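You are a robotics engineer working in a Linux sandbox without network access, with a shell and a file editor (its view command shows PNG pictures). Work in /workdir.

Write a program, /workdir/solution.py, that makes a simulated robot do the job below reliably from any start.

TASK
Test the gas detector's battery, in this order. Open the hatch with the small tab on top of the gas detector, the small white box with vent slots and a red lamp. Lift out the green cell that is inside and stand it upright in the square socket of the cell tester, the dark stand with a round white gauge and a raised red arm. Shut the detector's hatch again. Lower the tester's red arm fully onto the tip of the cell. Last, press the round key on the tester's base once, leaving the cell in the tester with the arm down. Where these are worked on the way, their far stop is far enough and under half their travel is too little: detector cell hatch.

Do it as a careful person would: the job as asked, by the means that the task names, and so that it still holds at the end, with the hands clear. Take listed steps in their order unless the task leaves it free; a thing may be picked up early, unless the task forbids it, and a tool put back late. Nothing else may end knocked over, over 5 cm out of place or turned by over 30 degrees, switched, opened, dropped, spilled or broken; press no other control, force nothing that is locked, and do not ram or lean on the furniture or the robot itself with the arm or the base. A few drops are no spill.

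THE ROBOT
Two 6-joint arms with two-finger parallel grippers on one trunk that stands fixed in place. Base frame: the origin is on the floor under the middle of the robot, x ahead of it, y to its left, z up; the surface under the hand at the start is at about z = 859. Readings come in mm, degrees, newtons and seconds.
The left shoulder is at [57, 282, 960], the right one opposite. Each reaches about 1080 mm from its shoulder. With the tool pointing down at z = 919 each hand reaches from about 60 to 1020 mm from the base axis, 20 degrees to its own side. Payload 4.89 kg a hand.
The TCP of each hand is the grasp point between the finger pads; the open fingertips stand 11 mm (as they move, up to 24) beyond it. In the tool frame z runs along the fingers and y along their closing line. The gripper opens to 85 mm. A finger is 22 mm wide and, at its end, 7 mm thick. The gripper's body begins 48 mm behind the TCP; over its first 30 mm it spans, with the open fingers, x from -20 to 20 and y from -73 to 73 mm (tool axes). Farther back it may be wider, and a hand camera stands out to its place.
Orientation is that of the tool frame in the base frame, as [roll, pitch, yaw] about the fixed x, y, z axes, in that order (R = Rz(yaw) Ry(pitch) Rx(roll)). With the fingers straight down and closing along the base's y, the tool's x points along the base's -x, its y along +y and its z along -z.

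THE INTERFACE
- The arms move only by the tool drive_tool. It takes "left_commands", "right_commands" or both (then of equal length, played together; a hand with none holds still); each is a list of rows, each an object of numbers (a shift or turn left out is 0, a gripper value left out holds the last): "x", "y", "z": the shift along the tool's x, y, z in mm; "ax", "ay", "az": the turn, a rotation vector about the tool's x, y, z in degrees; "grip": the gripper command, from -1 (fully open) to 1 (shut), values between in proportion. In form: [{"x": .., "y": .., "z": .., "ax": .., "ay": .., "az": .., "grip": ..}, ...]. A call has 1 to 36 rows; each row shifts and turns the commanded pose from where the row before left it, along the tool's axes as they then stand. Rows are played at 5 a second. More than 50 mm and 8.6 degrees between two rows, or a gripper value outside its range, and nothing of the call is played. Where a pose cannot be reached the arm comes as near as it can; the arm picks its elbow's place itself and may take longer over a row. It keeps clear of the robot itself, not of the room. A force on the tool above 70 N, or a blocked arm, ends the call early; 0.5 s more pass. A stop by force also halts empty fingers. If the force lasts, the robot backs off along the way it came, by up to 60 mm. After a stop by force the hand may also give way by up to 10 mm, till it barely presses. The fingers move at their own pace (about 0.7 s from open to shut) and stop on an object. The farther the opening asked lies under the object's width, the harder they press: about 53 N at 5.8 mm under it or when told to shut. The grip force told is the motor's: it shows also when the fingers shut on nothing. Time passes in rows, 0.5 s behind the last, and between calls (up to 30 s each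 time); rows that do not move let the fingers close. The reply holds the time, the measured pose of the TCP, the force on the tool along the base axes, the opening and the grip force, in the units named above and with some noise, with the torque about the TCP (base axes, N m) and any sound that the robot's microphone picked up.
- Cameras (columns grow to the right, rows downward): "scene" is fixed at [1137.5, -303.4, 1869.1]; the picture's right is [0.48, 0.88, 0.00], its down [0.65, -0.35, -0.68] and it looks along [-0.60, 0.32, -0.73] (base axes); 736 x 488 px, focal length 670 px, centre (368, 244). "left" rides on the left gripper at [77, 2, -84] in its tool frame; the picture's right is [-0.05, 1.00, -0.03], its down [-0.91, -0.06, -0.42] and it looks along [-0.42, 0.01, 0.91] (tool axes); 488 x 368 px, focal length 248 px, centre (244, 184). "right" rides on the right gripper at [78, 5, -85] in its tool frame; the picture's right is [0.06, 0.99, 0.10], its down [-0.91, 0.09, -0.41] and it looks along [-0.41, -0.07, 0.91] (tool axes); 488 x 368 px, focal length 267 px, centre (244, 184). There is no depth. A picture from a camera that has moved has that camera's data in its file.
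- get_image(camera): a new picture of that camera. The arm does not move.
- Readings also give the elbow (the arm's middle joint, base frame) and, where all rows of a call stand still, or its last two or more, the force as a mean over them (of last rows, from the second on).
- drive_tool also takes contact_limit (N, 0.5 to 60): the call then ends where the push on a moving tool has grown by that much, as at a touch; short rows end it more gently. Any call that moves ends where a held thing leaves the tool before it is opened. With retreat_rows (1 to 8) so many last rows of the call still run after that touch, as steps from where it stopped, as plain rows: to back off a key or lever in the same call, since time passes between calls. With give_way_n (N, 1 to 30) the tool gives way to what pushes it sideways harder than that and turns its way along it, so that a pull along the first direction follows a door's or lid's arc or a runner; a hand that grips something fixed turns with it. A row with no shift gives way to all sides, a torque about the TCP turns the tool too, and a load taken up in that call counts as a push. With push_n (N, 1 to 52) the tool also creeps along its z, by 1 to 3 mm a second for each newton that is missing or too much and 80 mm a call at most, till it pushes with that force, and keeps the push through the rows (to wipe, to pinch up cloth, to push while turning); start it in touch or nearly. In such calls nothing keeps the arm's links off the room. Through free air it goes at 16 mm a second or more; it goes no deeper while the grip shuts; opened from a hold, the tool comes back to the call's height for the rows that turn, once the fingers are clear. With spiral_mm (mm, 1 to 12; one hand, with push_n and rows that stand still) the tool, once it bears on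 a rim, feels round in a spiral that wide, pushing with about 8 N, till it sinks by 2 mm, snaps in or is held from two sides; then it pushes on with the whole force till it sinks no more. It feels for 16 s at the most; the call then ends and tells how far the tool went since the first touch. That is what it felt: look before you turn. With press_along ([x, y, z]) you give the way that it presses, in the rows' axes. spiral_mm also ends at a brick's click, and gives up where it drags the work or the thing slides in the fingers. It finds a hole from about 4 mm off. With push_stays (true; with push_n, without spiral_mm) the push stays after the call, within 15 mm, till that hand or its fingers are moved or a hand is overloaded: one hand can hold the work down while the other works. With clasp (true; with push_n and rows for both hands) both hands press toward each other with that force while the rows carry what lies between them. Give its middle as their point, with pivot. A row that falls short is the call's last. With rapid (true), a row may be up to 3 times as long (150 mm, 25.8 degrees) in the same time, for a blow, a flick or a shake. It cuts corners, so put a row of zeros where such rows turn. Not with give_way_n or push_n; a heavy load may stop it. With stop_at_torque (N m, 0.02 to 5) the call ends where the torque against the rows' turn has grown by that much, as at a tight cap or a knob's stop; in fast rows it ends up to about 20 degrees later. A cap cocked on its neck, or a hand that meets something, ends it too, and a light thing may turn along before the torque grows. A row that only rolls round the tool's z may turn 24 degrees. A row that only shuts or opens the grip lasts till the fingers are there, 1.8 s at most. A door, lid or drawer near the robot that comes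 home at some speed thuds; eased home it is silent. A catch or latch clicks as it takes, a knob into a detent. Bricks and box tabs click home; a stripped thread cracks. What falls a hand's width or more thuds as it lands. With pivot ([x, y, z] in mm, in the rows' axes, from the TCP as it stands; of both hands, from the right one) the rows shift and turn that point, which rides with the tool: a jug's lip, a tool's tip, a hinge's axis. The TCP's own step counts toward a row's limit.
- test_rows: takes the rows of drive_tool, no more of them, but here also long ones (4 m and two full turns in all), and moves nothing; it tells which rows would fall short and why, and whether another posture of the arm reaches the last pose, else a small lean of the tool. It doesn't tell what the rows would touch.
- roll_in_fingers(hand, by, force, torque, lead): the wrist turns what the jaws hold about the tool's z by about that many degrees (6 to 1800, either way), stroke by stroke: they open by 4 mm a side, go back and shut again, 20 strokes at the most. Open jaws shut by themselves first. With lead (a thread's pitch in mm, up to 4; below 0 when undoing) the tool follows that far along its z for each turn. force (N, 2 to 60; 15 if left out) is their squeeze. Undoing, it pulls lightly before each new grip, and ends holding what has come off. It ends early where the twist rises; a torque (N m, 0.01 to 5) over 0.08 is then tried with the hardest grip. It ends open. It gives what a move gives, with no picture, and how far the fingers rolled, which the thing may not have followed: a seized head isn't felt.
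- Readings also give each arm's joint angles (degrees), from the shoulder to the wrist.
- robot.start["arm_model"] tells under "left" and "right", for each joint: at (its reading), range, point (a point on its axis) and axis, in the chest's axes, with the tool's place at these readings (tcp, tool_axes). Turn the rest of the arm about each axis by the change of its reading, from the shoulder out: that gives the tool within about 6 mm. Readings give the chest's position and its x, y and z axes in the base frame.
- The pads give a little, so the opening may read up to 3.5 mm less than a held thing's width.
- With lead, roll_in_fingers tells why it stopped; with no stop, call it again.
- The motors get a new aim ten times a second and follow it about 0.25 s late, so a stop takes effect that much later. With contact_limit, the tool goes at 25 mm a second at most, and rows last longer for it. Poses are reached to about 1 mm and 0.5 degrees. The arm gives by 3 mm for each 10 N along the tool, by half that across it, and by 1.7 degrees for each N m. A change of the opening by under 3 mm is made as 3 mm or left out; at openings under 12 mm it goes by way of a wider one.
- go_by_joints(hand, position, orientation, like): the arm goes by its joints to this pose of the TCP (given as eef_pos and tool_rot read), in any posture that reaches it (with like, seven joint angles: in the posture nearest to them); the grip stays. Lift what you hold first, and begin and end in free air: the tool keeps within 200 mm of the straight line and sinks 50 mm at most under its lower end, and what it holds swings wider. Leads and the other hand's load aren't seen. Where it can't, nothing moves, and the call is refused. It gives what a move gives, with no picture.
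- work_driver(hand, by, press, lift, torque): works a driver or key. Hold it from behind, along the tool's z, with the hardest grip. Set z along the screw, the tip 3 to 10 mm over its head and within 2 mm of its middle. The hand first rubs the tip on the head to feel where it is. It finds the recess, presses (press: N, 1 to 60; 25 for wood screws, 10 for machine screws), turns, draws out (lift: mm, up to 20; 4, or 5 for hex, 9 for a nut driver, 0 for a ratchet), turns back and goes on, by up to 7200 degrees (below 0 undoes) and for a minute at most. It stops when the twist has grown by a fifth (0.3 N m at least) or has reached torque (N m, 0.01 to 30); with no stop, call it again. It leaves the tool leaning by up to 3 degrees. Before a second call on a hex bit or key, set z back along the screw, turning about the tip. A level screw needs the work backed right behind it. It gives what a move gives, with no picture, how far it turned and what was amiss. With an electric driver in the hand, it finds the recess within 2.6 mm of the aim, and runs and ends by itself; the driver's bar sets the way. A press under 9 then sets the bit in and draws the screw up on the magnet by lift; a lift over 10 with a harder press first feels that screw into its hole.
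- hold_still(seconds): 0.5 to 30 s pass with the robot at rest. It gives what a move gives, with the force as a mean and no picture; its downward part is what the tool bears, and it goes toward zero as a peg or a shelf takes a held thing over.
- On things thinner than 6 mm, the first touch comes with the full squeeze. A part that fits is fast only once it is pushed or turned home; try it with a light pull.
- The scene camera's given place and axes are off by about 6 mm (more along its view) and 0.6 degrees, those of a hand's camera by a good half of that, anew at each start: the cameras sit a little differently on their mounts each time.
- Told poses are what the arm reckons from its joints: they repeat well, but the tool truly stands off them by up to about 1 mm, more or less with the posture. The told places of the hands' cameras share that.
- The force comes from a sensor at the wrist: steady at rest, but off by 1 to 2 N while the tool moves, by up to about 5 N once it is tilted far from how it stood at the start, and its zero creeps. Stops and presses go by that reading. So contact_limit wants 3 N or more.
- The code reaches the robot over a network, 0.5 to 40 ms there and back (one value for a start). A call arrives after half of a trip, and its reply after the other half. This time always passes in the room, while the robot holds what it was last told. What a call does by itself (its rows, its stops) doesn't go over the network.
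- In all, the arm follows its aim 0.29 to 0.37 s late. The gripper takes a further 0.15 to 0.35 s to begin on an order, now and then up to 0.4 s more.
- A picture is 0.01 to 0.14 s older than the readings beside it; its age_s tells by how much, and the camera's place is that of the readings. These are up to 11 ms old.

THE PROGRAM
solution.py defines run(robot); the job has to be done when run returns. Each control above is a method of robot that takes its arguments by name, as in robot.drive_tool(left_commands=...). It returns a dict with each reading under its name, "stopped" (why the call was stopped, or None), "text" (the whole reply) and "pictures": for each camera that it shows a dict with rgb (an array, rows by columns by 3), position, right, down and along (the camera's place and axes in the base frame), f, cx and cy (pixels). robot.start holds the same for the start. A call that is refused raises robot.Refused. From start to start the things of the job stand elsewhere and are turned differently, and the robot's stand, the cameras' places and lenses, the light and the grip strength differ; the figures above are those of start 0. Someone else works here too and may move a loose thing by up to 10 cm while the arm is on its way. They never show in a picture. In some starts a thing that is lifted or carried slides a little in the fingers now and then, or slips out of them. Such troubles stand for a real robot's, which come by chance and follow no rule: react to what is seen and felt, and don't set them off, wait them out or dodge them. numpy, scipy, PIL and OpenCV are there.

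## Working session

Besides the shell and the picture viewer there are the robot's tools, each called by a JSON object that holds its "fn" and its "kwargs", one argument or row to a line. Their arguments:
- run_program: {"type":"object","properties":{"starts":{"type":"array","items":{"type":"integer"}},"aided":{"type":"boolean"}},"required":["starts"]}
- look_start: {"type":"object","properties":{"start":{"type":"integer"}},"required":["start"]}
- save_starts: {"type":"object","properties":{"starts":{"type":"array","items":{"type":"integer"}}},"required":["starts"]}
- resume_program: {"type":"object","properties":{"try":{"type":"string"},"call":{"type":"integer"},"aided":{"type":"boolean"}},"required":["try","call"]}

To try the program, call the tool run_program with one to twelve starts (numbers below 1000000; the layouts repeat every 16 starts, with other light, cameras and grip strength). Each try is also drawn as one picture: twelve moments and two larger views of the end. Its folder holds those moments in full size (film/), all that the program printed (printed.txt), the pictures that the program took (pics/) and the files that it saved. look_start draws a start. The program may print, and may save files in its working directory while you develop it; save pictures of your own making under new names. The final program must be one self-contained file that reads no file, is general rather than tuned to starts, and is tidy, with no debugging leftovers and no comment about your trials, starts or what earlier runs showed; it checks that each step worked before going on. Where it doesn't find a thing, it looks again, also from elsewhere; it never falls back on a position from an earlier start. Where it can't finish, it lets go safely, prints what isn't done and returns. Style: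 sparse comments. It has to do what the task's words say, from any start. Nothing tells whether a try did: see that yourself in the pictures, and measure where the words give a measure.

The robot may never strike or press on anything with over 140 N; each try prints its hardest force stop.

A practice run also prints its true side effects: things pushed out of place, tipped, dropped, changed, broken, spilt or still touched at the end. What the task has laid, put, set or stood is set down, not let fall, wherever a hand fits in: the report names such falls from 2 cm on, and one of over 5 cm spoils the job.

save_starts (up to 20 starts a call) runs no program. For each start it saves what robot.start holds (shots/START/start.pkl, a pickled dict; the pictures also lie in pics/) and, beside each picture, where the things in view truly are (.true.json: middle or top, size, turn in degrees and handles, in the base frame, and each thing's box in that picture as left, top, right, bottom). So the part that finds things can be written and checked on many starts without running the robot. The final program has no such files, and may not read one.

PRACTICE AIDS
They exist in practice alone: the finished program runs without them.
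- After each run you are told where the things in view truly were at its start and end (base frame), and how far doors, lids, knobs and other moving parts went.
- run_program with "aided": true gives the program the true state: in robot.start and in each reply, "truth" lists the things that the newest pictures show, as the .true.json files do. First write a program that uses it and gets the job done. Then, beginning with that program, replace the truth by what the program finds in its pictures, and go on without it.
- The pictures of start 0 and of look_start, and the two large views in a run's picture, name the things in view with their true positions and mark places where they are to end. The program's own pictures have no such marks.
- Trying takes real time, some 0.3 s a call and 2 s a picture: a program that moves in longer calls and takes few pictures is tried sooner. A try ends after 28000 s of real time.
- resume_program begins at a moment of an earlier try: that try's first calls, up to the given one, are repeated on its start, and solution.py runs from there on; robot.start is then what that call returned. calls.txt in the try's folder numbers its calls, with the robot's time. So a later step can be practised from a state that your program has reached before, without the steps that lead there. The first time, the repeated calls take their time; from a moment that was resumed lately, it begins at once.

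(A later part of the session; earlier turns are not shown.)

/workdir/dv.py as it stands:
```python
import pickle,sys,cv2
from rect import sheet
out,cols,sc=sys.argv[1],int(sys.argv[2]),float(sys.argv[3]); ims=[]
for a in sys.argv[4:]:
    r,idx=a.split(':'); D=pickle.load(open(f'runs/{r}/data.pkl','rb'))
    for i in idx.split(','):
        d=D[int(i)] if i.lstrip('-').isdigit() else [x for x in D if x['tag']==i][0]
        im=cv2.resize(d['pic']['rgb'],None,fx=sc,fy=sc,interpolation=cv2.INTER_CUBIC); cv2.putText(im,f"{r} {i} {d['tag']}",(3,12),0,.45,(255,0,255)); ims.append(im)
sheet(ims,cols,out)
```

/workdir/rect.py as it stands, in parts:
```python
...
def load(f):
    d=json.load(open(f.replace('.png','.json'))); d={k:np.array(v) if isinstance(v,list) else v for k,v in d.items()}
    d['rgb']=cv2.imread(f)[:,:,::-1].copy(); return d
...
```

{"fn": "run_program", "kwargs": {
  "starts": [96,97,98,101,102,103,104,106,107,109,110,111],
  "aided": true
}}

```text
start 96: the program ran to its end; ended at 200 s after 188 calls; force stops 0; side effects: none; picture: runs/020_start96/film.png
truly, at the start (base frame, mm): detector cell hatch middle [482.0, 86.0, 938.0], turned to -0.0 degrees (shut 0.0, open 130.0); tester bay top [588.0, -61.0, 874.0], turned -54.0 degrees; tester contact arm middle [562.0, -25.0, 953.0], turned to 116.3 degrees (shut 0.0, open 120.0); cell test key middle [620.0, -103.0, 877.0], slid to -0.0 (shut 0.0, open 3.0); detector test key middle [436.0, 130.0, 951.0], slid to -0.0 (shut 0.0, open 3.0); gas detector middle [453.0, 114.0, 903.0], turned -44.0 degrees; cell tester middle [622.0, -61.0, 909.0], turned -54.0 degrees; cleaned stamp middle [568.0, 147.0, 895.0], turned -51.0 degrees; ink pad middle [577.0, 282.0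, 865.0], turned -44.0 degrees; changeover card middle [662.0, 80.0, 859.0], turned -43.0 degrees
truly, at the end (base frame, mm): detector cell hatch middle [485.0, 83.0, 938.0], turned to -0.0 degrees (shut 0.0, open 130.0); rechargeable cell middle [589.0, -60.0, 900.0], turned 36.0 degrees; tester bay top [589.0, -60.0, 874.0], turned -54.0 degrees; tester contact arm middle [585.0, -55.0, 929.0], turned to -0.0 degrees (shut 0.0, open 120.0); cell test key middle [620.0, -103.0, 877.0], slid to -0.0 (shut 0.0, open 3.0); detector test key middle [439.0, 127.0, 951.0], slid to -0.0 (shut 0.0, open 3.0); cell tester middle [622.0, -61.0, 909.0], turned -54.0 degrees; gas detector middle [455.0, 111.0, 903.0], turned -44.0 degrees; cleaned stamp middle [568.0, 147.0, 895.0], turned -51.0 degrees; changeover card middle [662.0, 80.0, 859.0], turned -43.0 degrees; ink pad middle [577.0, 282.0, 865.0], turned -44.0 degrees; door key card middle [931.0, -249.0, 859.0], turned -49.0 degrees
truly, parts that move: detector cell hatch turns from 0 (shut) to 130 (open) degrees: -0 at the start, -0 to 130 on the way, -0 at the end; tester contact arm turns from 0 (shut) to 120 (open) degrees: 116.3 at the start, -0 to 116.3 on the way, -0 at the end; cell test key slides from 0 (shut) to 3 (open) mm: -0 at the start, -0 to 3.2 on the way, -0 at the end; detector test key slides from 0 (shut) to 3 (open) mm: -0 at the start, -0 to -0 on the way, -0 at the end
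catch 7 N 14 grip 54.0 53.2 sunk 0.1 11 [-2.  0. -0.] [ 2. -1.  0.] 11.5 F4 61.8 F6 130.0 130.0 116.3
[ 4  0 35] 0 [ 3  0 36] 0 STOP  [-0.  1. -0.]F2 60.2 F3 4.4 STOP  close [click] 8 -0.0
arm [click] 7 -0.0 key [click] 0 3.2

start 97: the program ran to its end; ended at 228 s after 213 calls; force stops 0; side effects: none; picture: runs/020_start97/film.png
truly, at the start (base frame, mm): detector cell hatch middle [471.0, 124.0, 957.0], turned to -0.0 degrees (shut 0.0, open 130.0); tester bay top [486.0, -28.0, 895.0], turned -108.0 degrees; tester contact arm middle [499.0, 15.0, 971.0], turned to 120.0 degrees (shut 0.0, open 120.0); cell test key middle [470.0, -77.0, 898.0], slid to -0.0 (shut 0.0, open 3.0); detector test key middle [452.0, 184.0, 971.0], slid to -0.0 (shut 0.0, open 3.0); cell tester middle [505.0, -55.0, 929.0], turned -108.0 degrees; gas detector middle [459.0, 163.0, 923.0], turned -72.0 degrees; cleaned stamp middle [589.0, 124.0, 915.0], turned -93.0 degrees; changeover card middle [614.0, 17.0, 880.0], turned -85.0 degrees; ink pad middle [684.0, 215.0, 886.0], turned -86.0 degrees; door key card middle [595.0, -391.0, 881.0], turned -91.0 degrees
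truly, at the end (base frame, mm): detector cell hatch middle [472.0, 121.0, 957.0], turned to -0.0 degrees (shut 0.0, open 130.0); rechargeable cell middle [486.0, -28.0, 921.0], turned -31.0 degrees; tester bay top [486.0, -28.0, 895.0], turned -108.0 degrees; tester contact arm middle [488.0, -22.0, 949.0], turned to -0.0 degrees (shut 0.0, open 120.0); cell test key middle [470.0, -77.0, 898.0], slid to -0.0 (shut 0.0, open 3.0); detector test key middle [453.0, 180.0, 971.0], slid to -0.0 (shut 0.0, open 3.0); cell tester middle [505.0, -55.0, 929.0], turned -108.0 degrees; gas detector middle [460.0, 159.0, 923.0], turned -72.0 degrees; changeover card middle [614.0, 17.0, 880.0], turned -85.0 degrees; cleaned stamp middle [589.0, 124.0, 915.0], turned -93.0 degrees; ink pad middle [684.0, 215.0, 886.0], turned -86.0 degrees; shampoo drawer middle [510.0, 28.0, 722.0], slid to 0.0 (shut 0.0, open 398.0); door key card middle [595.0, -391.0, 881.0], turned -91.0 degrees; door key card middle [662.0, -391.0, 881.0], turned -87.0 degrees; door key card middle [734.0, -391.0, 881.0], turned -89.0 degrees
truly, parts that move: detector cell hatch turns from 0 (shut) to 130 (open) degrees: -0 at the start, -0 to 130 on the way, -0 at the end; tester contact arm turns from 0 (shut) to 120 (open) degrees: 120 at the start, -0 to 120 on the way, -0 at the end; cell test key slides from 0 (shut) to 3 (open) mm: -0 at the start, -0 to 3.1 on the way, -0 at the end; detector test key slides from 0 (shut) to 3 (open) mm: -0 at the start, -0 to -0 on the way, -0 at the end; shampoo drawer slides from 0 (shut) to 398 (open) mm: 0 at the start, 0 to 0 on the way, 0 at the end; charger contact bar turns from 0 (shut) to 110 (open) degrees: -0 at the start, -0 to -0 on the way, -0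 at the end
catch 15 N 21 grip 74.6 72.2 sunk -0.2 37 [-2.  2. -1.] [ 4. -1.  1.] 39.3 F4 61.4 F11 130.0 130.0 120.0
[ 4  0 33] 1 [ 5  0 34] 1 STOP  [ 0. -0. -0.]F7 60.5 F5 4.4 [click] STOP  close 63 -0.0
arm [click] 4 -0.0 key [click] 2 3.1

start 98: the program ran to its end; ended at 203 s after 213 calls; force stops 0; side effects: none; picture: runs/020_start98/film.png
truly, at the start (base frame, mm): detector cell hatch middle [434.0, 82.0, 911.0], turned to -0.0 degrees (shut 0.0, open 130.0); tester bay top [438.0, -97.0, 853.0], turned -73.0 degrees; tester contact arm middle [426.0, -57.0, 924.0], turned to 120.0 degrees (shut 0.0, open 120.0); cell test key middle [452.0, -143.0, 856.0], slid to -0.0 (shut 0.0, open 3.0); detector test key middle [450.0, 137.0, 923.0], slid to -0.0 (shut 0.0, open 3.0); cell tester middle [467.0, -107.0, 884.0], turned -73.0 degrees; gas detector middle [444.0, 117.0, 879.0], turned -106.0 degrees; cleaned stamp middle [553.0, 63.0, 872.0], turned -94.0 degrees; ink pad middle [644.0, 146.0, 845.0], turned -87.0 degrees; changeover card middle [575.0, -36.0, 840.0], turned -86.0 degrees; door key card middle [554.0, -413.0, 840.0], turned -91.0 degrees; door key card middle [616.0, -414.0, 840.0], turned -88.0 degrees; door key card middle [685.0, -415.0, 840.0], turned -89.0 degrees; charger contact bar middle [858.0, -176.0, 906.0], turned to -0.0 degrees (shut 0.0, open 110.0); wrapped lavender soap middle [554.0, -512.0, 847.0], turned -89.0 degrees
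truly, at the end (base frame, mm): detector cell hatch middle [432.0, 78.0, 911.0], turned to -0.0 degrees (shut 0.0, open 130.0); rechargeable cell middle [438.0, -97.0, 877.0], turned 38.0 degrees; tester bay top [438.0, -96.0, 853.0], turned -73.0 degrees; tester contact arm middle [436.0, -90.0, 903.0], turned to -0.0 degrees (shut 0.0, open 120.0); cell test key middle [451.0, -142.0, 856.0], slid to -0.0 (shut 0.0, open 3.0); detector test key middle [449.0, 134.0, 923.0], slid to -0.0 (shut 0.0, open 3.0); cell tester middle [466.0, -106.0, 884.0], turned -73.0 degrees; gas detector middle [443.0, 114.0, 879.0], turned -106.0 degrees; changeover card middle [575.0, -36.0, 840.0], turned -86.0 degrees; cleaned stamp middle [553.0, 63.0, 872.0], turned -94.0 degrees; ink pad middle [644.0, 146.0, 845.0], turned -87.0 degrees; door key card middle [616.0, -414.0, 840.0], turned -88.0 degrees; door key card middle [685.0, -415.0, 840.0], turned -89.0 degrees; charger contact bar middle [858.0, -176.0, 906.0], turned to -0.0 degrees (shut 0.0, open 110.0); wrapped lavender soap middle [616.0, -512.0, 847.0], turned -88.0 degrees; cell charger middle [861.0, -176.0, 858.0], turned -89.0 degrees
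truly, parts that move: detector cell hatch turns from 0 (shut) to 130 (open) degrees: -0 at the start, -0 to 130 on the way, -0 at the end; tester contact arm turns from 0 (shut) to 120 (open) degrees: 120 at the start, -0 to 120 on the way, -0 at the end; cell test key slides from 0 (shut) to 3 (open) mm: -0 at the start, -0 to 2.9 on the way, -0 at the end; detector test key slides from 0 (shut) to 3 (open) mm: -0 at the start, -0 to -0 on the way, -0 at the end; charger contact bar turns from 0 (shut) to 110 (open) degrees: -0 at the start, -0 to -0 on the way, -0 at the end; soaps drawer slides from 0 (shut) to 379 (open) mm: 0 at the start, 0 to 0 on the way, 0 at the end
catch 20 N 27 grip 89.2 86.6 sunk 1.2 31 [-1.  2. -6.] [-0. -2.  3.] 37.1 F6 59.0 F6 130.0 130.0 120.0
[ 5  0 33] 0 [ 4  1 33] 1 STOP  [ 0. -0.  1.]F7 65.6 F8 9.7 [click] STOP  close 67 -0.0
arm [click] 6 -0.0 key [click] 2 2.9

start 101: the program ran to its end; ended at 209 s after 204 calls; force stops 0; side effects: none; picture: runs/020_start101/film.png
truly, at the start (base frame, mm): detector cell hatch middle [454.0, 77.0, 905.0], turned to -0.0 degrees (shut 0.0, open 130.0); tester bay top [458.0, -69.0, 847.0], turned -84.0 degrees; tester contact arm middle [453.0, -27.0, 919.0], turned to 120.0 degrees (shut 0.0, open 120.0); cell test key middle [463.0, -117.0, 850.0], slid to -0.0 (shut 0.0, open 3.0); detector test key middle [457.0, 135.0, 918.0], slid to -0.0 (shut 0.0, open 3.0); gas detector middle [456.0, 114.0, 874.0], turned -94.0 degrees; cleaned stamp middle [553.0, 78.0, 866.0], turned -92.0 degrees; ink pad middle [639.0, 165.0, 839.0], turned -85.0 degrees; changeover card middle [578.0, -22.0, 833.0], turned -84.0 degrees; cell tester middle [484.0, -85.0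, 879.0], turned -84.0 degrees; door key card middle [569.0, -406.0, 834.0], turned -89.0 degrees; door key card middle [632.0, -404.0, 834.0], turned -86.0 degrees; door key card middle [699.0, -403.0, 834.0], turned -88.0 degrees; wrapped lavender soap middle [574.0, -505.0, 841.0], turned -87.0 degrees; wrapped lavender soap middle [634.0, -503.0, 841.0], turned -86.0 degrees; guest shower gel bottle middle [575.0, -565.0, 874.0], turned -88.0 degrees
truly, at the end (base frame, mm): detector cell hatch middle [452.0, 73.0, 905.0], turned to -0.0 degrees (shut 0.0, open 130.0); rechargeable cell middle [458.0, -68.0, 871.0], turned 6.0 degrees; tester bay top [457.0, -68.0, 847.0], turned -85.0 degrees; tester contact arm middle [457.0, -62.0, 898.0], turned to -0.0 degrees (shut 0.0, open 120.0); cell test key middle [462.0, -116.0, 850.0], slid to -0.0 (shut 0.0, open 3.0); detector test key middle [456.0, 132.0, 918.0], slid to -0.0 (shut 0.0, open 3.0); cell tester middle [484.0, -84.0, 879.0], turned -85.0 degrees; gas detector middle [455.0, 111.0, 874.0], turned -94.0 degrees; changeover card middle [578.0, -22.0, 833.0], turned -84.0 degrees; cleaned stamp middle [553.0, 78.0, 866.0], turned -92.0 degrees; ink pad middle [639.0, 165.0, 839.0], turned -85.0 degrees; door key card middle [632.0, -404.0, 834.0], turned -86.0 degrees; door key card middle [699.0, -403.0, 834.0], turned -88.0 degrees; charger contact bar middle [860.0, -155.0, 901.0], turned to -0.0 degrees (shut 0.0, open 110.0); cell charger middle [863.0, -155.0, 852.0], turned -87.0 degrees
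truly, parts that move: detector cell hatch turns from 0 (shut) to 130 (open) degrees: -0 at the start, -0 to 130 on the way, -0 at the end; tester contact arm turns from 0 (shut) to 120 (open) degrees: 120 at the start, 0 to 120 on the way, -0 at the end; cell test key slides from 0 (shut) to 3 (open) mm: -0 at the start, -0 to 2.9 on the way, -0 at the end; detector test key slides from 0 (shut) to 3 (open) mm: -0 at the start, -0 to -0 on the way, -0 at the end; charger contact bar turns from 0 (shut) to 110 (open) degrees: -0 at the start, -0 to -0 on the way, -0 at the end; soaps drawer slides from 0 (shut) to 371 (open) mm: 0 at the start, 0 to 0 on the way, 0 at the end
catch 15 N 19 grip 43.7 42.7 sunk -0.2 36 [ 1.  3. -1.] [-0. -2.  3.] 40.7 F3 62.7 F8 130.0 130.0 120.0
[ 4  0 33] 1 [ 4  0 33] 1 STOP  [-0.  0. -0.]F4 60.3 F4 4.8 STOP  close [click] 16 -0.0
arm [click] 4 0.0 key [click] 4 2.9

start 102: the program ran to its end; ended at 208 s after 196 calls; force stops 0; side effects: none; picture: runs/020_start102/film.png
truly, at the start (base frame, mm): detector cell hatch middle [613.0, 93.0, 933.0], turned to -0.0 degrees (shut 0.0, open 130.0); tester bay top [623.0, -63.0, 870.0], turned -92.0 degrees; tester contact arm middle [624.0, -18.0, 947.0], turned to 120.0 degrees (shut 0.0, open 120.0); cell test key middle [621.0, -114.0, 874.0], slid to -0.0 (shut 0.0, open 3.0); cell tester middle [648.0, -83.0, 905.0], turned -92.0 degrees; detector test key middle [633.0, 153.0, 946.0], slid to -0.0 (shut 0.0, open 3.0); gas detector middle [626.0, 131.0, 899.0], turned -109.0 degrees; changeover card middle [766.0, -38.0, 856.0], turned -90.0 degrees; door key card middle [717.0, -442.0, 857.0], turned -95.0 degrees; cleaned stamp middle [749.0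, 71.0, 891.0], turned -98.0 degrees; door key card middle [783.0, -447.0, 857.0], turned -91.0 degrees
truly, at the end (base frame, mm): detector cell hatch middle [611.0, 90.0, 933.0], turned to -0.0 degrees (shut 0.0, open 130.0); rechargeable cell middle [624.0, -64.0, 896.0], turned -2.0 degrees; tester bay top [623.0, -63.0, 870.0], turned -92.0 degrees; tester contact arm middle [623.0, -56.0, 925.0], turned to -0.0 degrees (shut 0.0, open 120.0); cell test key middle [621.0, -114.0, 874.0], slid to -0.0 (shut 0.0, open 3.0); detector test key middle [632.0, 149.0, 946.0], slid to -0.0 (shut 0.0, open 3.0); cell tester middle [648.0, -83.0, 905.0], turned -92.0 degrees; gas detector middle [624.0, 128.0, 899.0], turned -109.0 degrees; changeover card middle [766.0, -38.0, 856.0], turned -90.0 degrees; cleaned stamp middle [749.0, 71.0, 891.0], turned -98.0 degrees; ink pad middle [847.0, 155.0, 862.0], turned -91.0 degrees; shampoo drawer middle [667.0, -18.0, 704.0], slid to 0.0 (shut 0.0, open 384.0); charger contact bar middle [1042.0, -206.0, 928.0], turned to -0.0 degrees (shut 0.0, open 110.0)
truly, parts that move: detector cell hatch turns from 0 (shut) to 130 (open) degrees: -0 at the start, -0 to 130 on the way, -0 at the end; tester contact arm turns from 0 (shut) to 120 (open) degrees: 120 at the start, -0 to 120 on the way, -0 at the end; cell test key slides from 0 (shut) to 3 (open) mm: -0 at the start, -0 to 3.1 on the way, -0 at the end; detector test key slides from 0 (shut) to 3 (open) mm: -0 at the start, -0 to -0 on the way, -0 at the end; shampoo drawer slides from 0 (shut) to 384 (open) mm: 0 at the start, 0 to 0 on the way, 0 at the end; soaps drawer slides from 0 (shut) to 384 (open) mm: 0 at the start, 0 to 0 on the way, 0 at the end;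 charger contact bar turns from 0 (shut) to 110 (open) degrees: -0 at the start, -0 to -0 on the way, -0 at the end
catch 27 N 33 grip 85.6 81.4 sunk -0.6 18 [-1.  2.  2.] [ 4. -0.  6.] 14.3 F4 61.5 F9 130.0 130.0 120.0
[ 4  0 34] 1 [ 4  0 34] 1 STOP  [ 1. -0.  0.]F5 63.1 F5 8.0 STOP  close [click] 22 -0.0
arm [click] 7 -0.0 key [click] 4 3.1

start 103: the program ran to its end; ended at 201 s after 217 calls; force stops 0; side effects: none; picture: runs/020_start103/film.png
truly, at the start (base frame, mm): detector cell hatch middle [779.0, 101.0, 1051.0], turned to -0.0 degrees (shut 0.0, open 130.0); tester bay top [756.0, -61.0, 988.0], turned -100.0 degrees; tester contact arm middle [764.0, -17.0, 1065.0], turned to 120.0 degrees (shut 0.0, open 120.0); cell test key middle [747.0, -113.0, 992.0], slid to -0.0 (shut 0.0, open 3.0); cell tester middle [779.0, -85.0, 1023.0], turned -100.0 degrees
truly, at the end (base frame, mm): detector cell hatch middle [778.0, 97.0, 1051.0], turned to -0.0 degrees (shut 0.0, open 130.0); rechargeable cell middle [755.0, -61.0, 1014.0], turned -9.0 degrees; tester bay top [756.0, -61.0, 988.0], turned -100.0 degrees; tester contact arm middle [757.0, -55.0, 1043.0], turned to -0.0 degrees (shut 0.0, open 120.0); cell test key middle [747.0, -113.0, 992.0], slid to -0.0 (shut 0.0, open 3.0); detector test key middle [785.0, 160.0, 1065.0], slid to -0.0 (shut 0.0, open 3.0); cell tester middle [779.0, -85.0, 1023.0], turned -100.0 degrees; gas detector middle [782.0, 137.0, 1017.0], turned -97.0 degrees; changeover card middle [904.0, -35.0, 974.0], turned -91.0 degrees; cleaned stamp middle [890.0, 75.0, 1009.0], turned -99.0 degrees; ink pad middle [994.0, 157.0, 979.0], turned -92.0 degrees; shampoo drawer middle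 [802.0, -13.0, 802.0], slid to 0.0 (shut 0.0, open 399.0); door key card middle [844.0, -444.0, 974.0], turned -96.0 degrees; door key card middle [912.0, -451.0, 974.0], turned -93.0 degrees
truly, parts that move: detector cell hatch turns from 0 (shut) to 130 (open) degrees: -0 at the start, -0 to 130 on the way, -0 at the end; tester contact arm turns from 0 (shut) to 120 (open) degrees: 120 at the start, -0 to 120 on the way, -0 at the end; cell test key slides from 0 (shut) to 3 (open) mm: -0 at the start, -0 to 3.1 on the way, -0 at the end; detector test key slides from 0 (shut) to 3 (open) mm: -0 at the start, -0 to -0 on the way, -0 at the end; shampoo drawer slides from 0 (shut) to 399 (open) mm: 0 at the start, 0 to 0 on the way, 0 at the end; shower gel drawer slides from 0 (shut) to 399 (open) mm: 0 at the start, 0 to 0 on the way, 0 at the end
catch 15 N 16 grip 74.0 71.6 sunk -0.3 11 [ 0.  1. -2.] [ 0. -1.  5.] 11.8 F7 63.5 F6 130.0 130.0 120.0
[ 5  1 34] 1 [ 6  0 33] 1 STOP  [ 0.  1. -1.]F6 62.3 F6 4.4 UNREACHED after swung right_commands STOP  close [click] 16 UNREACHED after swung right_commands -0.0
arm [click] 7 -0.0 key [click] 0 3.1

start 104: the program ran to its end; ended at 195 s after 188 calls; force stops 0; side effects: none; picture: runs/020_start104/film.png
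truly, at the start (base frame, mm): detector cell hatch middle [394.0, 16.0, 829.0], turned to -0.0 degrees (shut 0.0, open 130.0); tester bay top [425.0, -124.0, 772.0], turned -97.0 degrees; tester contact arm middle [430.0, -86.0, 844.0], turned to 112.4 degrees (shut 0.0, open 120.0); cell test key middle [419.0, -171.0, 775.0], slid to -0.0 (shut 0.0, open 3.0); detector test key middle [398.0, 73.0, 841.0], slid to -0.0 (shut 0.0, open 3.0); door key card middle [586.0, -457.0, 758.0], turned -85.0 degrees; door key card middle [525.0, -459.0, 758.0], turned -89.0 degrees; door key card middle [650.0, -455.0, 758.0], turned -87.0 degrees; cleaned stamp middle [505.0, 18.0, 790.0], turned -91.0 degrees; ink pad middle [587.0, 105.0, 763.0], turned -84.0 degrees; wrapped lavender soap middle [590.0, -555.0, 766.0], turned -85.0 degrees; wrapped lavender soap middle [531.0, -557.0, 766.0], turned 94.0 degrees; gas detector middle [396.0, 52.0, 798.0], turned -94.0 degrees; guest shower gel bottle middle [583.0, -615.0, 794.0], turned -85.0 degrees; card write key middle [777.0, -454.0, 794.0], slid to -0.0 (shut 0.0, open 3.0); guest shower gel bottle middle [534.0, -616.0, 794.0], turned -88.0 degrees
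truly, at the end (base frame, mm): detector cell hatch middle [393.0, 13.0, 829.0], turned to -0.0 degrees (shut 0.0, open 130.0); rechargeable cell middle [424.0, -123.0, 795.0], turned -6.0 degrees; tester bay top [424.0, -122.0, 772.0], turned -97.0 degrees; tester contact arm middle [425.0, -116.0, 822.0], turned to -0.0 degrees (shut 0.0, open 120.0); cell test key middle [418.0, -169.0, 775.0], slid to -0.0 (shut 0.0, open 3.0); detector test key middle [397.0, 71.0, 841.0], slid to -0.0 (shut 0.0, open 3.0); cell tester middle [446.0, -143.0, 803.0], turned -97.0 degrees; gas detector middle [395.0, 50.0, 798.0], turned -94.0 degrees; changeover card middle [530.0, -80.0, 758.0], turned -84.0 degrees; cleaned stamp middle [505.0, 18.0, 790.0], turned -91.0 degrees; ink pad middle [587.0, 105.0, 763.0], turned -84.0 degrees; door key card middle [525.0, -459.0, 758.0], turned -89.0 degrees; door key card middle [586.0, -457.0, 758.0], turned -85.0 degrees; charger contact bar middle [802.0, -209.0, 824.0], turned to -0.0 degrees (shut 0.0, open 110.0); door key card middle [650.0, -455.0, 758.0], turned -87.0 degrees; cell charger middle [805.0, -209.0, 777.0], turned -86.0 degrees
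truly, parts that move: detector cell hatch turns from 0 (shut) to 130 (open) degrees: -0 at the start, -0 to 130 on the way, -0 at the end; tester contact arm turns from 0 (shut) to 120 (open) degrees: 112.4 at the start, -0 to 119 on the way, -0 at the end; cell test key slides from 0 (shut) to 3 (open) mm: -0 at the start, -0 to 2.8 on the way, -0 at the end; detector test key slides from 0 (shut) to 3 (open) mm: -0 at the start, -0 to -0 on the way, -0 at the end; card write key slides from 0 (shut) to 3 (open) mm: -0 at the start, -0 to -0 on the way, -0 at the end; charger contact bar turns from 0 (shut) to 110 (open) degrees: -0 at the start, -0 to -0 on the way, -0 at the end
catch 17 N 21 grip 37.5 36.9 sunk -0.3 10 [0. 0. 2.] [-0. -1.  3.] 9.2 F3 62.3 F8 130.0 130.0 112.4
[ 4  0 31] 1 [ 5  1 32] 1 STOP  [ 0. -1. -1.]F3 61.7 F2 4.9 STOP  close [click] 17 -0.0
arm [click] 0 -0.0 key [click] 1 2.8

start 106: the program ran to its end; ended at 217 s after 202 calls; force stops 0; side effects: none; picture: runs/020_start106/film.png
truly, at the start (base frame, mm): detector cell hatch middle [445.0, 78.0, 861.0], turned to -0.0 degrees (shut 0.0, open 130.0); tester bay top [489.0, -79.0, 804.0], turned -74.0 degrees; tester contact arm middle [478.0, -40.0, 874.0], turned to 120.0 degrees (shut 0.0, open 120.0); cell test key middle [502.0, -124.0, 807.0], slid to -0.0 (shut 0.0, open 3.0); detector test key middle [458.0, 134.0, 873.0], slid to -0.0 (shut 0.0, open 3.0); door key card middle [684.0, -390.0, 791.0], turned -82.0 degrees; door key card middle [623.0, -396.0, 791.0], turned -85.0 degrees; door key card middle [752.0, -384.0, 791.0], turned -84.0 degrees; gas detector middle [453.0, 114.0, 830.0], turned -103.0 degrees; wrapped lavender soap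 middle [694.0, -486.0, 798.0], turned -82.0 degrees; wrapped lavender soap middle [633.0, -493.0, 798.0], turned 97.0 degrees; guest shower gel bottle middle [690.0, -546.0, 827.0], turned -82.0 degrees; cleaned stamp middle [574.0, 73.0, 822.0], turned -88.0 degrees; guest shower gel bottle middle [638.0, -551.0, 827.0], turned -84.0 degrees; card write key middle [888.0, -375.0, 827.0], slid to -0.0 (shut 0.0, open 3.0); ink pad middle [656.0, 164.0, 796.0], turned -81.0 degrees
truly, at the end (base frame, mm): detector cell hatch middle [444.0, 74.0, 861.0], turned to -0.0 degrees (shut 0.0, open 130.0); rechargeable cell middle [488.0, -78.0, 827.0], turned 15.0 degrees; tester bay top [489.0, -78.0, 804.0], turned -75.0 degrees; tester contact arm middle [487.0, -72.0, 854.0], turned to -0.0 degrees (shut 0.0, open 120.0); cell test key middle [501.0, -123.0, 807.0], slid to -0.0 (shut 0.0, open 3.0); detector test key middle [456.0, 130.0, 873.0], slid to -0.0 (shut 0.0, open 3.0); cell tester middle [517.0, -89.0, 835.0], turned -75.0 degrees; gas detector middle [452.0, 110.0, 830.0], turned -103.0 degrees; changeover card middle [606.0, -23.0, 791.0], turned -80.0 degrees; cleaned stamp middle [574.0, 73.0, 822.0], turned -88.0 degrees; ink pad middle [656.0, 164.0, 796.0], turned -81.0 degrees; door key card middle [752.0, -384.0, 791.0], turned -84.0 degrees; charger contact bar middle [898.0, -132.0, 856.0], turned to -0.0 degrees (shut 0.0, open 110.0); cell charger middle [901.0, -132.0, 809.0], turned -83.0 degrees
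truly, parts that move: detector cell hatch turns from 0 (shut) to 130 (open) degrees: -0 at the start, -0 to 130 on the way, -0 at the end; tester contact arm turns from 0 (shut) to 120 (open) degrees: 120 at the start, -0 to 120 on the way, -0 at the end; cell test key slides from 0 (shut) to 3 (open) mm: -0 at the start, -0 to 2.8 on the way, -0 at the end; detector test key slides from 0 (shut) to 3 (open) mm: -0 at the start, -0 to -0 on the way, -0 at the end; card write key slides from 0 (shut) to 3 (open) mm: -0 at the start, -0 to -0 on the way, -0 at the end; charger contact bar turns from 0 (shut) to 110 (open) degrees: -0 at the start, -0 to -0 on the way, -0 at the end; soaps drawer slides from 0 (shut) to 375 (open) mm: 0 at the start, 0 to 0 on the way, 0 at the end
catch 17 N 24 grip 60.9 59.3 sunk -0.2 36 [1. 2. 0.] [ 0. -4.  1.] 39.1 F4 62.6 F7 130.0 130.0 120.0
[ 4  1 32] 0 [ 4  1 31] 0 STOP  [ 1.  0. -1.]F4 62.7 F4 4.9 STOP  close [click] 15 -0.0
arm [click] 3 -0.0 key [click] 2 2.8

start 107: the program ran to its end; ended at 189 s after 190 calls; force stops 0; side effects: none; picture: runs/020_start107/film.png
truly, at the start (base frame, mm): detector cell hatch middle [458.0, 99.0, 968.0], turned to -0.0 degrees (shut 0.0, open 130.0); tester bay top [469.0, -72.0, 902.0], turned -95.0 degrees; tester contact arm middle [473.0, -26.0, 983.0], turned to 120.0 degrees (shut 0.0, open 120.0); cell test key middle [464.0, -126.0, 907.0], slid to -0.0 (shut 0.0, open 3.0); detector test key middle [466.0, 164.0, 982.0], slid to -0.0 (shut 0.0, open 3.0); gas detector middle [463.0, 140.0, 933.0], turned -97.0 degrees; cleaned stamp middle [582.0, 82.0, 924.0], turned -91.0 degrees; ink pad middle [677.0, 180.0, 894.0], turned -84.0 degrees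; cell tester middle [495.0, -95.0, 939.0], turned -95.0 degrees; changeover card middle [611.0, -29.0, 888.0], turned -83.0 degrees
truly, at the end (base frame, mm): detector cell hatch middle [458.0, 94.0, 968.0], turned to -0.0 degrees (shut 0.0, open 130.0); rechargeable cell middle [468.0, -72.0, 930.0], turned -7.0 degrees; tester bay top [469.0, -72.0, 903.0], turned -95.0 degrees; tester contact arm middle [470.0, -66.0, 960.0], turned to -0.0 degrees (shut 0.0, open 120.0); cell test key middle [464.0, -126.0, 907.0], slid to -0.0 (shut 0.0, open 3.0); detector test key middle [465.0, 159.0, 982.0], slid to -0.0 (shut 0.0, open 3.0); cell tester middle [495.0, -95.0, 939.0], turned -95.0 degrees; gas detector middle [463.0, 136.0, 933.0], turned -97.0 degrees; changeover card middle [611.0, -29.0, 888.0], turned -83.0 degrees; cleaned stamp middle [582.0, 82.0, 924.0], turned -91.0 degrees; ink pad middle [677.0, 180.0, 894.0], turned -84.0 degrees; door key card middle [605.0, -455.0, 888.0], turned -89.0 degrees; door key card middle [675.0, -453.0, 888.0], turned -85.0 degrees
truly, parts that move: detector cell hatch turns from 0 (shut) to 130 (open) degrees: -0 at the start, -0 to 130 on the way, -0 at the end; tester contact arm turns from 0 (shut) to 120 (open) degrees: 120 at the start, -0 to 120 on the way, -0 at the end; cell test key slides from 0 (shut) to 3 (open) mm: -0 at the start, -0 to 3.2 on the way, -0 at the end; detector test key slides from 0 (shut) to 3 (open) mm: -0 at the start, -0 to -0 on the way, -0 at the end; charger contact bar turns from 0 (shut) to 110 (open) degrees: -0 at the start, -0 to -0 on the way, -0 at the end
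catch 17 N 20 grip 51.2 49.9 sunk -0.3 12 [0. 1. 2.] [ 0. -1.  6.] 9.4 F2 62.1 F9 130.0 130.0 120.0
[ 4  0 35] 0 [ 5  0 35] 1 STOP  [0. 0. 0.]F3 58.9 F3 4.3 STOP  close [click] 20 -0.0
arm [click] 4 -0.0 key [click] 2 3.2

start 109: the program ran to its end; ended at 188 s after 191 calls; force stops 0; side effects: none; picture: runs/020_start109/film.png
truly, at the start (base frame, mm): detector cell hatch middle [363.0, 130.0, 861.0], turned to -0.0 degrees (shut 0.0, open 130.0); tester bay top [381.0, 0.0, 805.0], turned -82.0 degrees; tester contact arm middle [376.0, 39.0, 874.0], turned to 115.8 degrees (shut 0.0, open 120.0); cell test key middle [387.0, -45.0, 808.0], slid to -0.0 (shut 0.0, open 3.0); detector test key middle [378.0, 185.0, 873.0], slid to -0.0 (shut 0.0, open 3.0); ink pad middle [555.0, 216.0, 798.0], turned -85.0 degrees; cell tester middle [407.0, -14.0, 836.0], turned -82.0 degrees; charger contact bar middle [759.0, -91.0, 857.0], turned to -0.0 degrees (shut 0.0, open 110.0); cleaned stamp middle [475.0, 132.0, 823.0], turned -92.0 degrees; gas detector middle [373.0, 165.0, 831.0], turned -105.0 degrees; changeover card middle [498.0, 37.0, 792.0], turned -84.0 degrees; cell charger middle [762.0, -91.0, 810.0], turned -87.0 degrees; door key card middle [549.0, -329.0, 792.0], turned -86.0 degrees; door key card middle [610.0, -328.0, 792.0], turned -88.0 degrees; door key card middle [489.0, -330.0, 792.0], turned -89.0 degrees; cell charger plug middle [903.0, -58.0, 956.0], turned -87.0 degrees
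truly, at the end (base frame, mm): detector cell hatch middle [363.0, 129.0, 861.0], turned to -0.0 degrees (shut 0.0, open 130.0); rechargeable cell middle [380.0, 1.0, 828.0], turned -8.0 degrees; tester bay top [381.0, 2.0, 805.0], turned -83.0 degrees; tester contact arm middle [380.0, 7.0, 854.0], turned to -0.0 degrees (shut 0.0, open 120.0); cell test key middle [387.0, -44.0, 808.0], slid to -0.0 (shut 0.0, open 3.0); detector test key middle [377.0, 183.0, 873.0], slid to -0.0 (shut 0.0, open 3.0); cell tester middle [406.0, -13.0, 836.0], turned -83.0 degrees; gas detector middle [372.0, 163.0, 831.0], turned -105.0 degrees; changeover card middle [498.0, 37.0, 792.0], turned -84.0 degrees; cleaned stamp middle [475.0, 132.0, 823.0], turned -92.0 degrees; ink pad middle [555.0, 216.0, 798.0], turned -85.0 degrees; door key card middle [489.0, -330.0, 792.0], turned -89.0 degrees; door key card middle [549.0, -329.0, 792.0], turned -86.0 degrees; charger contact bar middle [759.0, -91.0, 857.0], turned to -0.0 degrees (shut 0.0, open 110.0); door key card middle [610.0, -328.0, 792.0], turned -88.0 degrees; cell charger middle [762.0, -91.0, 810.0], turned -87.0 degrees
truly, parts that move: detector cell hatch turns from 0 (shut) to 130 (open) degrees: -0 at the start, -0 to 130 on the way, -0 at the end; tester contact arm turns from 0 (shut) to 120 (open) degrees: 115.8 at the start, -0 to 115.8 on the way, -0 at the end; cell test key slides from 0 (shut) to 3 (open) mm: -0 at the start, -0 to 2.8 on the way, -0 at the end; detector test key slides from 0 (shut) to 3 (open) mm: -0 at the start, -0 to -0 on the way, -0 at the end; charger contact bar turns from 0 (shut) to 110 (open) degrees: -0 at the start, -0 to -0 on the way, -0 at the end
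catch 18 N 25 grip 41.1 39.6 sunk -0.3 15 [1. 3. 1.] [-2. -0.  4.] 11.4 F3 63.3 F9 130.0 128.6 115.8
[ 5  1 32] 0 [ 5  0 36] 0 STOP  [0. 0. 4.]F7 64.2 F3 5.0 STOP  close [click] 15 -0.0
arm [click] 9 -0.0 key [click] 1 2.8

start 110: the program ran to its end; ended at 214 s after 217 calls; force stops 0; side effects: none; picture: runs/020_start110/film.png
truly, at the start (base frame, mm): detector cell hatch middle [481.0, 104.0, 955.0], turned to -0.0 degrees (shut 0.0, open 130.0); tester bay top [481.0, -74.0, 892.0], turned -79.0 degrees; tester contact arm middle [473.0, -32.0, 970.0], turned to 114.0 degrees (shut 0.0, open 120.0); cell test key middle [491.0, -125.0, 896.0], slid to -0.0 (shut 0.0, open 3.0); detector test key middle [506.0, 162.0, 968.0], slid to -0.0 (shut 0.0, open 3.0); gas detector middle [497.0, 141.0, 921.0], turned -113.0 degrees; door key card middle [572.0, -431.0, 878.0], turned -97.0 degrees; door key card middle [639.0, -438.0, 878.0], turned -93.0 degrees; cell tester middle [511.0, -88.0, 927.0], turned -79.0 degrees; cleaned stamp middle [621.0, 82.0, 913.0], turned -99.0 degrees; door key card middle [707.0, -445.0, 878.0], turned -95.0 degrees; ink pad middle [722.0, 163.0, 884.0], turned -92.0 degrees; wrapped lavender soap middle [564.0, -537.0, 887.0], turned -94.0 degrees; wrapped lavender soap middle [627.0, -543.0, 887.0], turned 87.0 degrees; charger contact bar middle [906.0, -205.0, 950.0], turned to -0.0 degrees (shut 0.0, open 110.0); changeover card middle [634.0, -27.0, 878.0], turned -91.0 degrees
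truly, at the end (base frame, mm): detector cell hatch middle [479.0, 101.0, 955.0], turned to -0.0 degrees (shut 0.0, open 130.0); rechargeable cell middle [481.0, -74.0, 918.0], turned 11.0 degrees; tester bay top [481.0, -74.0, 892.0], turned -79.0 degrees; tester contact arm middle [480.0, -68.0, 947.0], turned to -0.0 degrees (shut 0.0, open 120.0); cell test key middle [491.0, -125.0, 896.0], slid to -0.0 (shut 0.0, open 3.0); detector test key middle [503.0, 159.0, 968.0], slid to -0.0 (shut 0.0, open 3.0); cell tester middle [511.0, -88.0, 927.0], turned -79.0 degrees; gas detector middle [495.0, 138.0, 921.0], turned -113.0 degrees; cleaned stamp middle [621.0, 82.0, 913.0], turned -99.0 degrees; changeover card middle [634.0, -27.0, 878.0], turned -91.0 degrees; ink pad middle [722.0, 163.0, 884.0], turned -92.0 degrees; shampoo drawer middle [535.0, -4.0, 722.0], slid to 0.0 (shut 0.0, open 386.0); charger contact bar middle [906.0, -205.0, 950.0], turned to -0.0 degrees (shut 0.0, open 110.0)
truly, parts that move: detector cell hatch turns from 0 (shut) to 130 (open) degrees: -0 at the start, -0 to 129.5 on the way, -0 at the end; tester contact arm turns from 0 (shut) to 120 (open) degrees: 114 at the start, -0 to 115.6 on the way, -0 at the end; cell test key slides from 0 (shut) to 3 (open) mm: -0 at the start, -0 to 3.1 on the way, -0 at the end; detector test key slides from 0 (shut) to 3 (open) mm: -0 at the start, -0 to -0 on the way, -0 at the end; charger contact bar turns from 0 (shut) to 110 (open) degrees: -0 at the start, -0 to -0 on the way, -0 at the end; shampoo drawer slides from 0 (shut) to 386 (open) mm: 0 at the start, 0 to 0 on the way, 0 at the end; soaps drawer slides from 0 (shut) to 386 (open) mm: 0 at the start, 0 to 0 on the way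, 0 at the end
catch 27 N 36 grip 76.8 75.2 sunk 1.3 31 [-1.  4. -6.] [ 1. -3.  3.] 34.0 F7 58.0 F9 129.3 129.3 114.0
[ 5  0 34] 0 [ 5  0 34] 0 STOP  [0. 0. 1.]F9 65.7 F8 10.0 [click] STOP  close 62 -0.0
arm [click] 5 -0.0 key [click] 1 3.1

start 111: the program ran to its end; ended at 194 s after 192 calls; force stops 0; side effects: none; picture: runs/020_start111/film.png
truly, at the start (base frame, mm): detector cell hatch middle [436.0, 124.0, 944.0], turned to -0.0 degrees (shut 0.0, open 130.0); tester bay top [474.0, -30.0, 887.0], turned -79.0 degrees; tester contact arm middle [466.0, 7.0, 958.0], turned to 111.8 degrees (shut 0.0, open 120.0); cell test key middle [483.0, -76.0, 891.0], slid to -0.0 (shut 0.0, open 3.0); cell tester middle [500.0, -43.0, 919.0], turned -79.0 degrees; detector test key middle [451.0, 179.0, 956.0], slid to -0.0 (shut 0.0, open 3.0); ink pad middle [642.0, 205.0, 879.0], turned -85.0 degrees; changeover card middle [586.0, 24.0, 874.0], turned -84.0 degrees; cleaned stamp middle [562.0, 121.0, 906.0], turned -92.0 degrees; gas detector middle [446.0, 159.0, 913.0], turned -105.0 degrees; door key card middle [579.0, -347.0, 875.0], turned -89.0 degrees; door key card middle [640.0, -346.0, 875.0], turned -85.0 degrees; door key card middle [701.0, -344.0, 875.0], turned -87.0 degrees; charger contact bar middle [850.0, -103.0, 940.0], turned to -0.0 degrees (shut 0.0, open 110.0); wrapped lavender soap middle [585.0, -444.0, 882.0], turned -87.0 degrees; cell charger middle [853.0, -103.0, 893.0], turned -86.0 degrees
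truly, at the end (base frame, mm): detector cell hatch middle [436.0, 122.0, 944.0], turned to -0.0 degrees (shut 0.0, open 130.0); rechargeable cell middle [474.0, -28.0, 911.0], turned 11.0 degrees; tester bay top [473.0, -28.0, 887.0], turned -80.0 degrees; tester contact arm middle [472.0, -23.0, 937.0], turned to -0.0 degrees (shut 0.0, open 120.0); cell test key middle [482.0, -75.0, 891.0], slid to -0.0 (shut 0.0, open 3.0); detector test key middle [450.0, 177.0, 956.0], slid to -0.0 (shut 0.0, open 3.0); cell tester middle [500.0, -42.0, 919.0], turned -80.0 degrees; gas detector middle [445.0, 157.0, 913.0], turned -105.0 degrees; changeover card middle [586.0, 24.0, 874.0], turned -84.0 degrees; cleaned stamp middle [562.0, 121.0, 906.0], turned -92.0 degrees; ink pad middle [642.0, 205.0, 879.0], turned -85.0 degrees; shampoo drawer middle [496.0, 32.0, 720.0], slid to 0.0 (shut 0.0, open 346.0); charger contact bar middle [850.0, -103.0, 940.0], turned to -0.0 degrees (shut 0.0, open 110.0); cell charger middle [853.0, -103.0, 893.0], turned -86.0 degrees
truly, parts that move: detector cell hatch turns from 0 (shut) to 130 (open) degrees: -0 at the start, -0 to 130 on the way, -0 at the end; tester contact arm turns from 0 (shut) to 120 (open) degrees: 111.8 at the start, -0 to 117.6 on the way, -0 at the end; cell test key slides from 0 (shut) to 3 (open) mm: -0 at the start, -0 to 2.8 on the way, -0 at the end; detector test key slides from 0 (shut) to 3 (open) mm: -0 at the start, -0 to -0 on the way, -0 at the end; charger contact bar turns from 0 (shut) to 110 (open) degrees: -0 at the start, -0 to -0 on the way, -0 at the end; shampoo drawer slides from 0 (shut) to 346 (open) mm: 0 at the start, 0 to 0 on the way, 0 at the end; soaps drawer slides from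 0 (shut) to 346 (open) mm: 0 at the start, 0 to 0 on the way, 0 at the end
catch 10 N 14 grip 23.6 22.6 sunk -0.2 19 [-1.  1. -1.] [-1. -1.  5.] 20.3 F2 62.1 F7 130.0 130.0 111.8
[ 3  1 32] 1 [ 3  0 32] 1 STOP  [-0.  0. -0.]F2 58.7 F1 4.9 STOP  close [click] 11 -0.0
arm [click] 3 -0.0 key [click] 2 2.8
```

```bash
cd /workdir && python - <<'EOF'
import pickle
D=pickle.load(open('runs/020_start102/data.pkl','rb'))
print([(i,d['tag']) for i,d in enumerate(D)])
EOF
python dv.py pics/a.png 2 1.6 020_start102:3,4,5,23
```

```text
[(0, 'survey'), (1, 'survey'), (2, 'survey'), (3, 'tester'), (4, 'tester'), (5, 'tester'), (6, 'detector'), (7, 'detector'), (8, 'detector'), (9, 'prehold'), (10, 'held'), (11, 'unlatched'), (12, 'rehold'), (13, 'rehold'), (14, 'swung'), (15, 'swung'), (16, 'swung'), (17, 'swung'), (18, 'precell'), (19, 'gripcell'), (20, 'lifted'), (21, 'overbay'), (22, 'prebay'), (23, 'inbay'), (24, 'placed'), (25, 'placed'), (26, 'empty'), (27, 'empty'), (28, 'swung'), (29, 'swung'), (30, 'swung'), (31, 'swung'), (32, 'shut'), (33, 'shut'), (34, 'released'), (35, 'prearm'), (36, 'armdown'), (37, 'armdown'), (38, 'prekey'), (39, 'key'), (40, 'end')]
```

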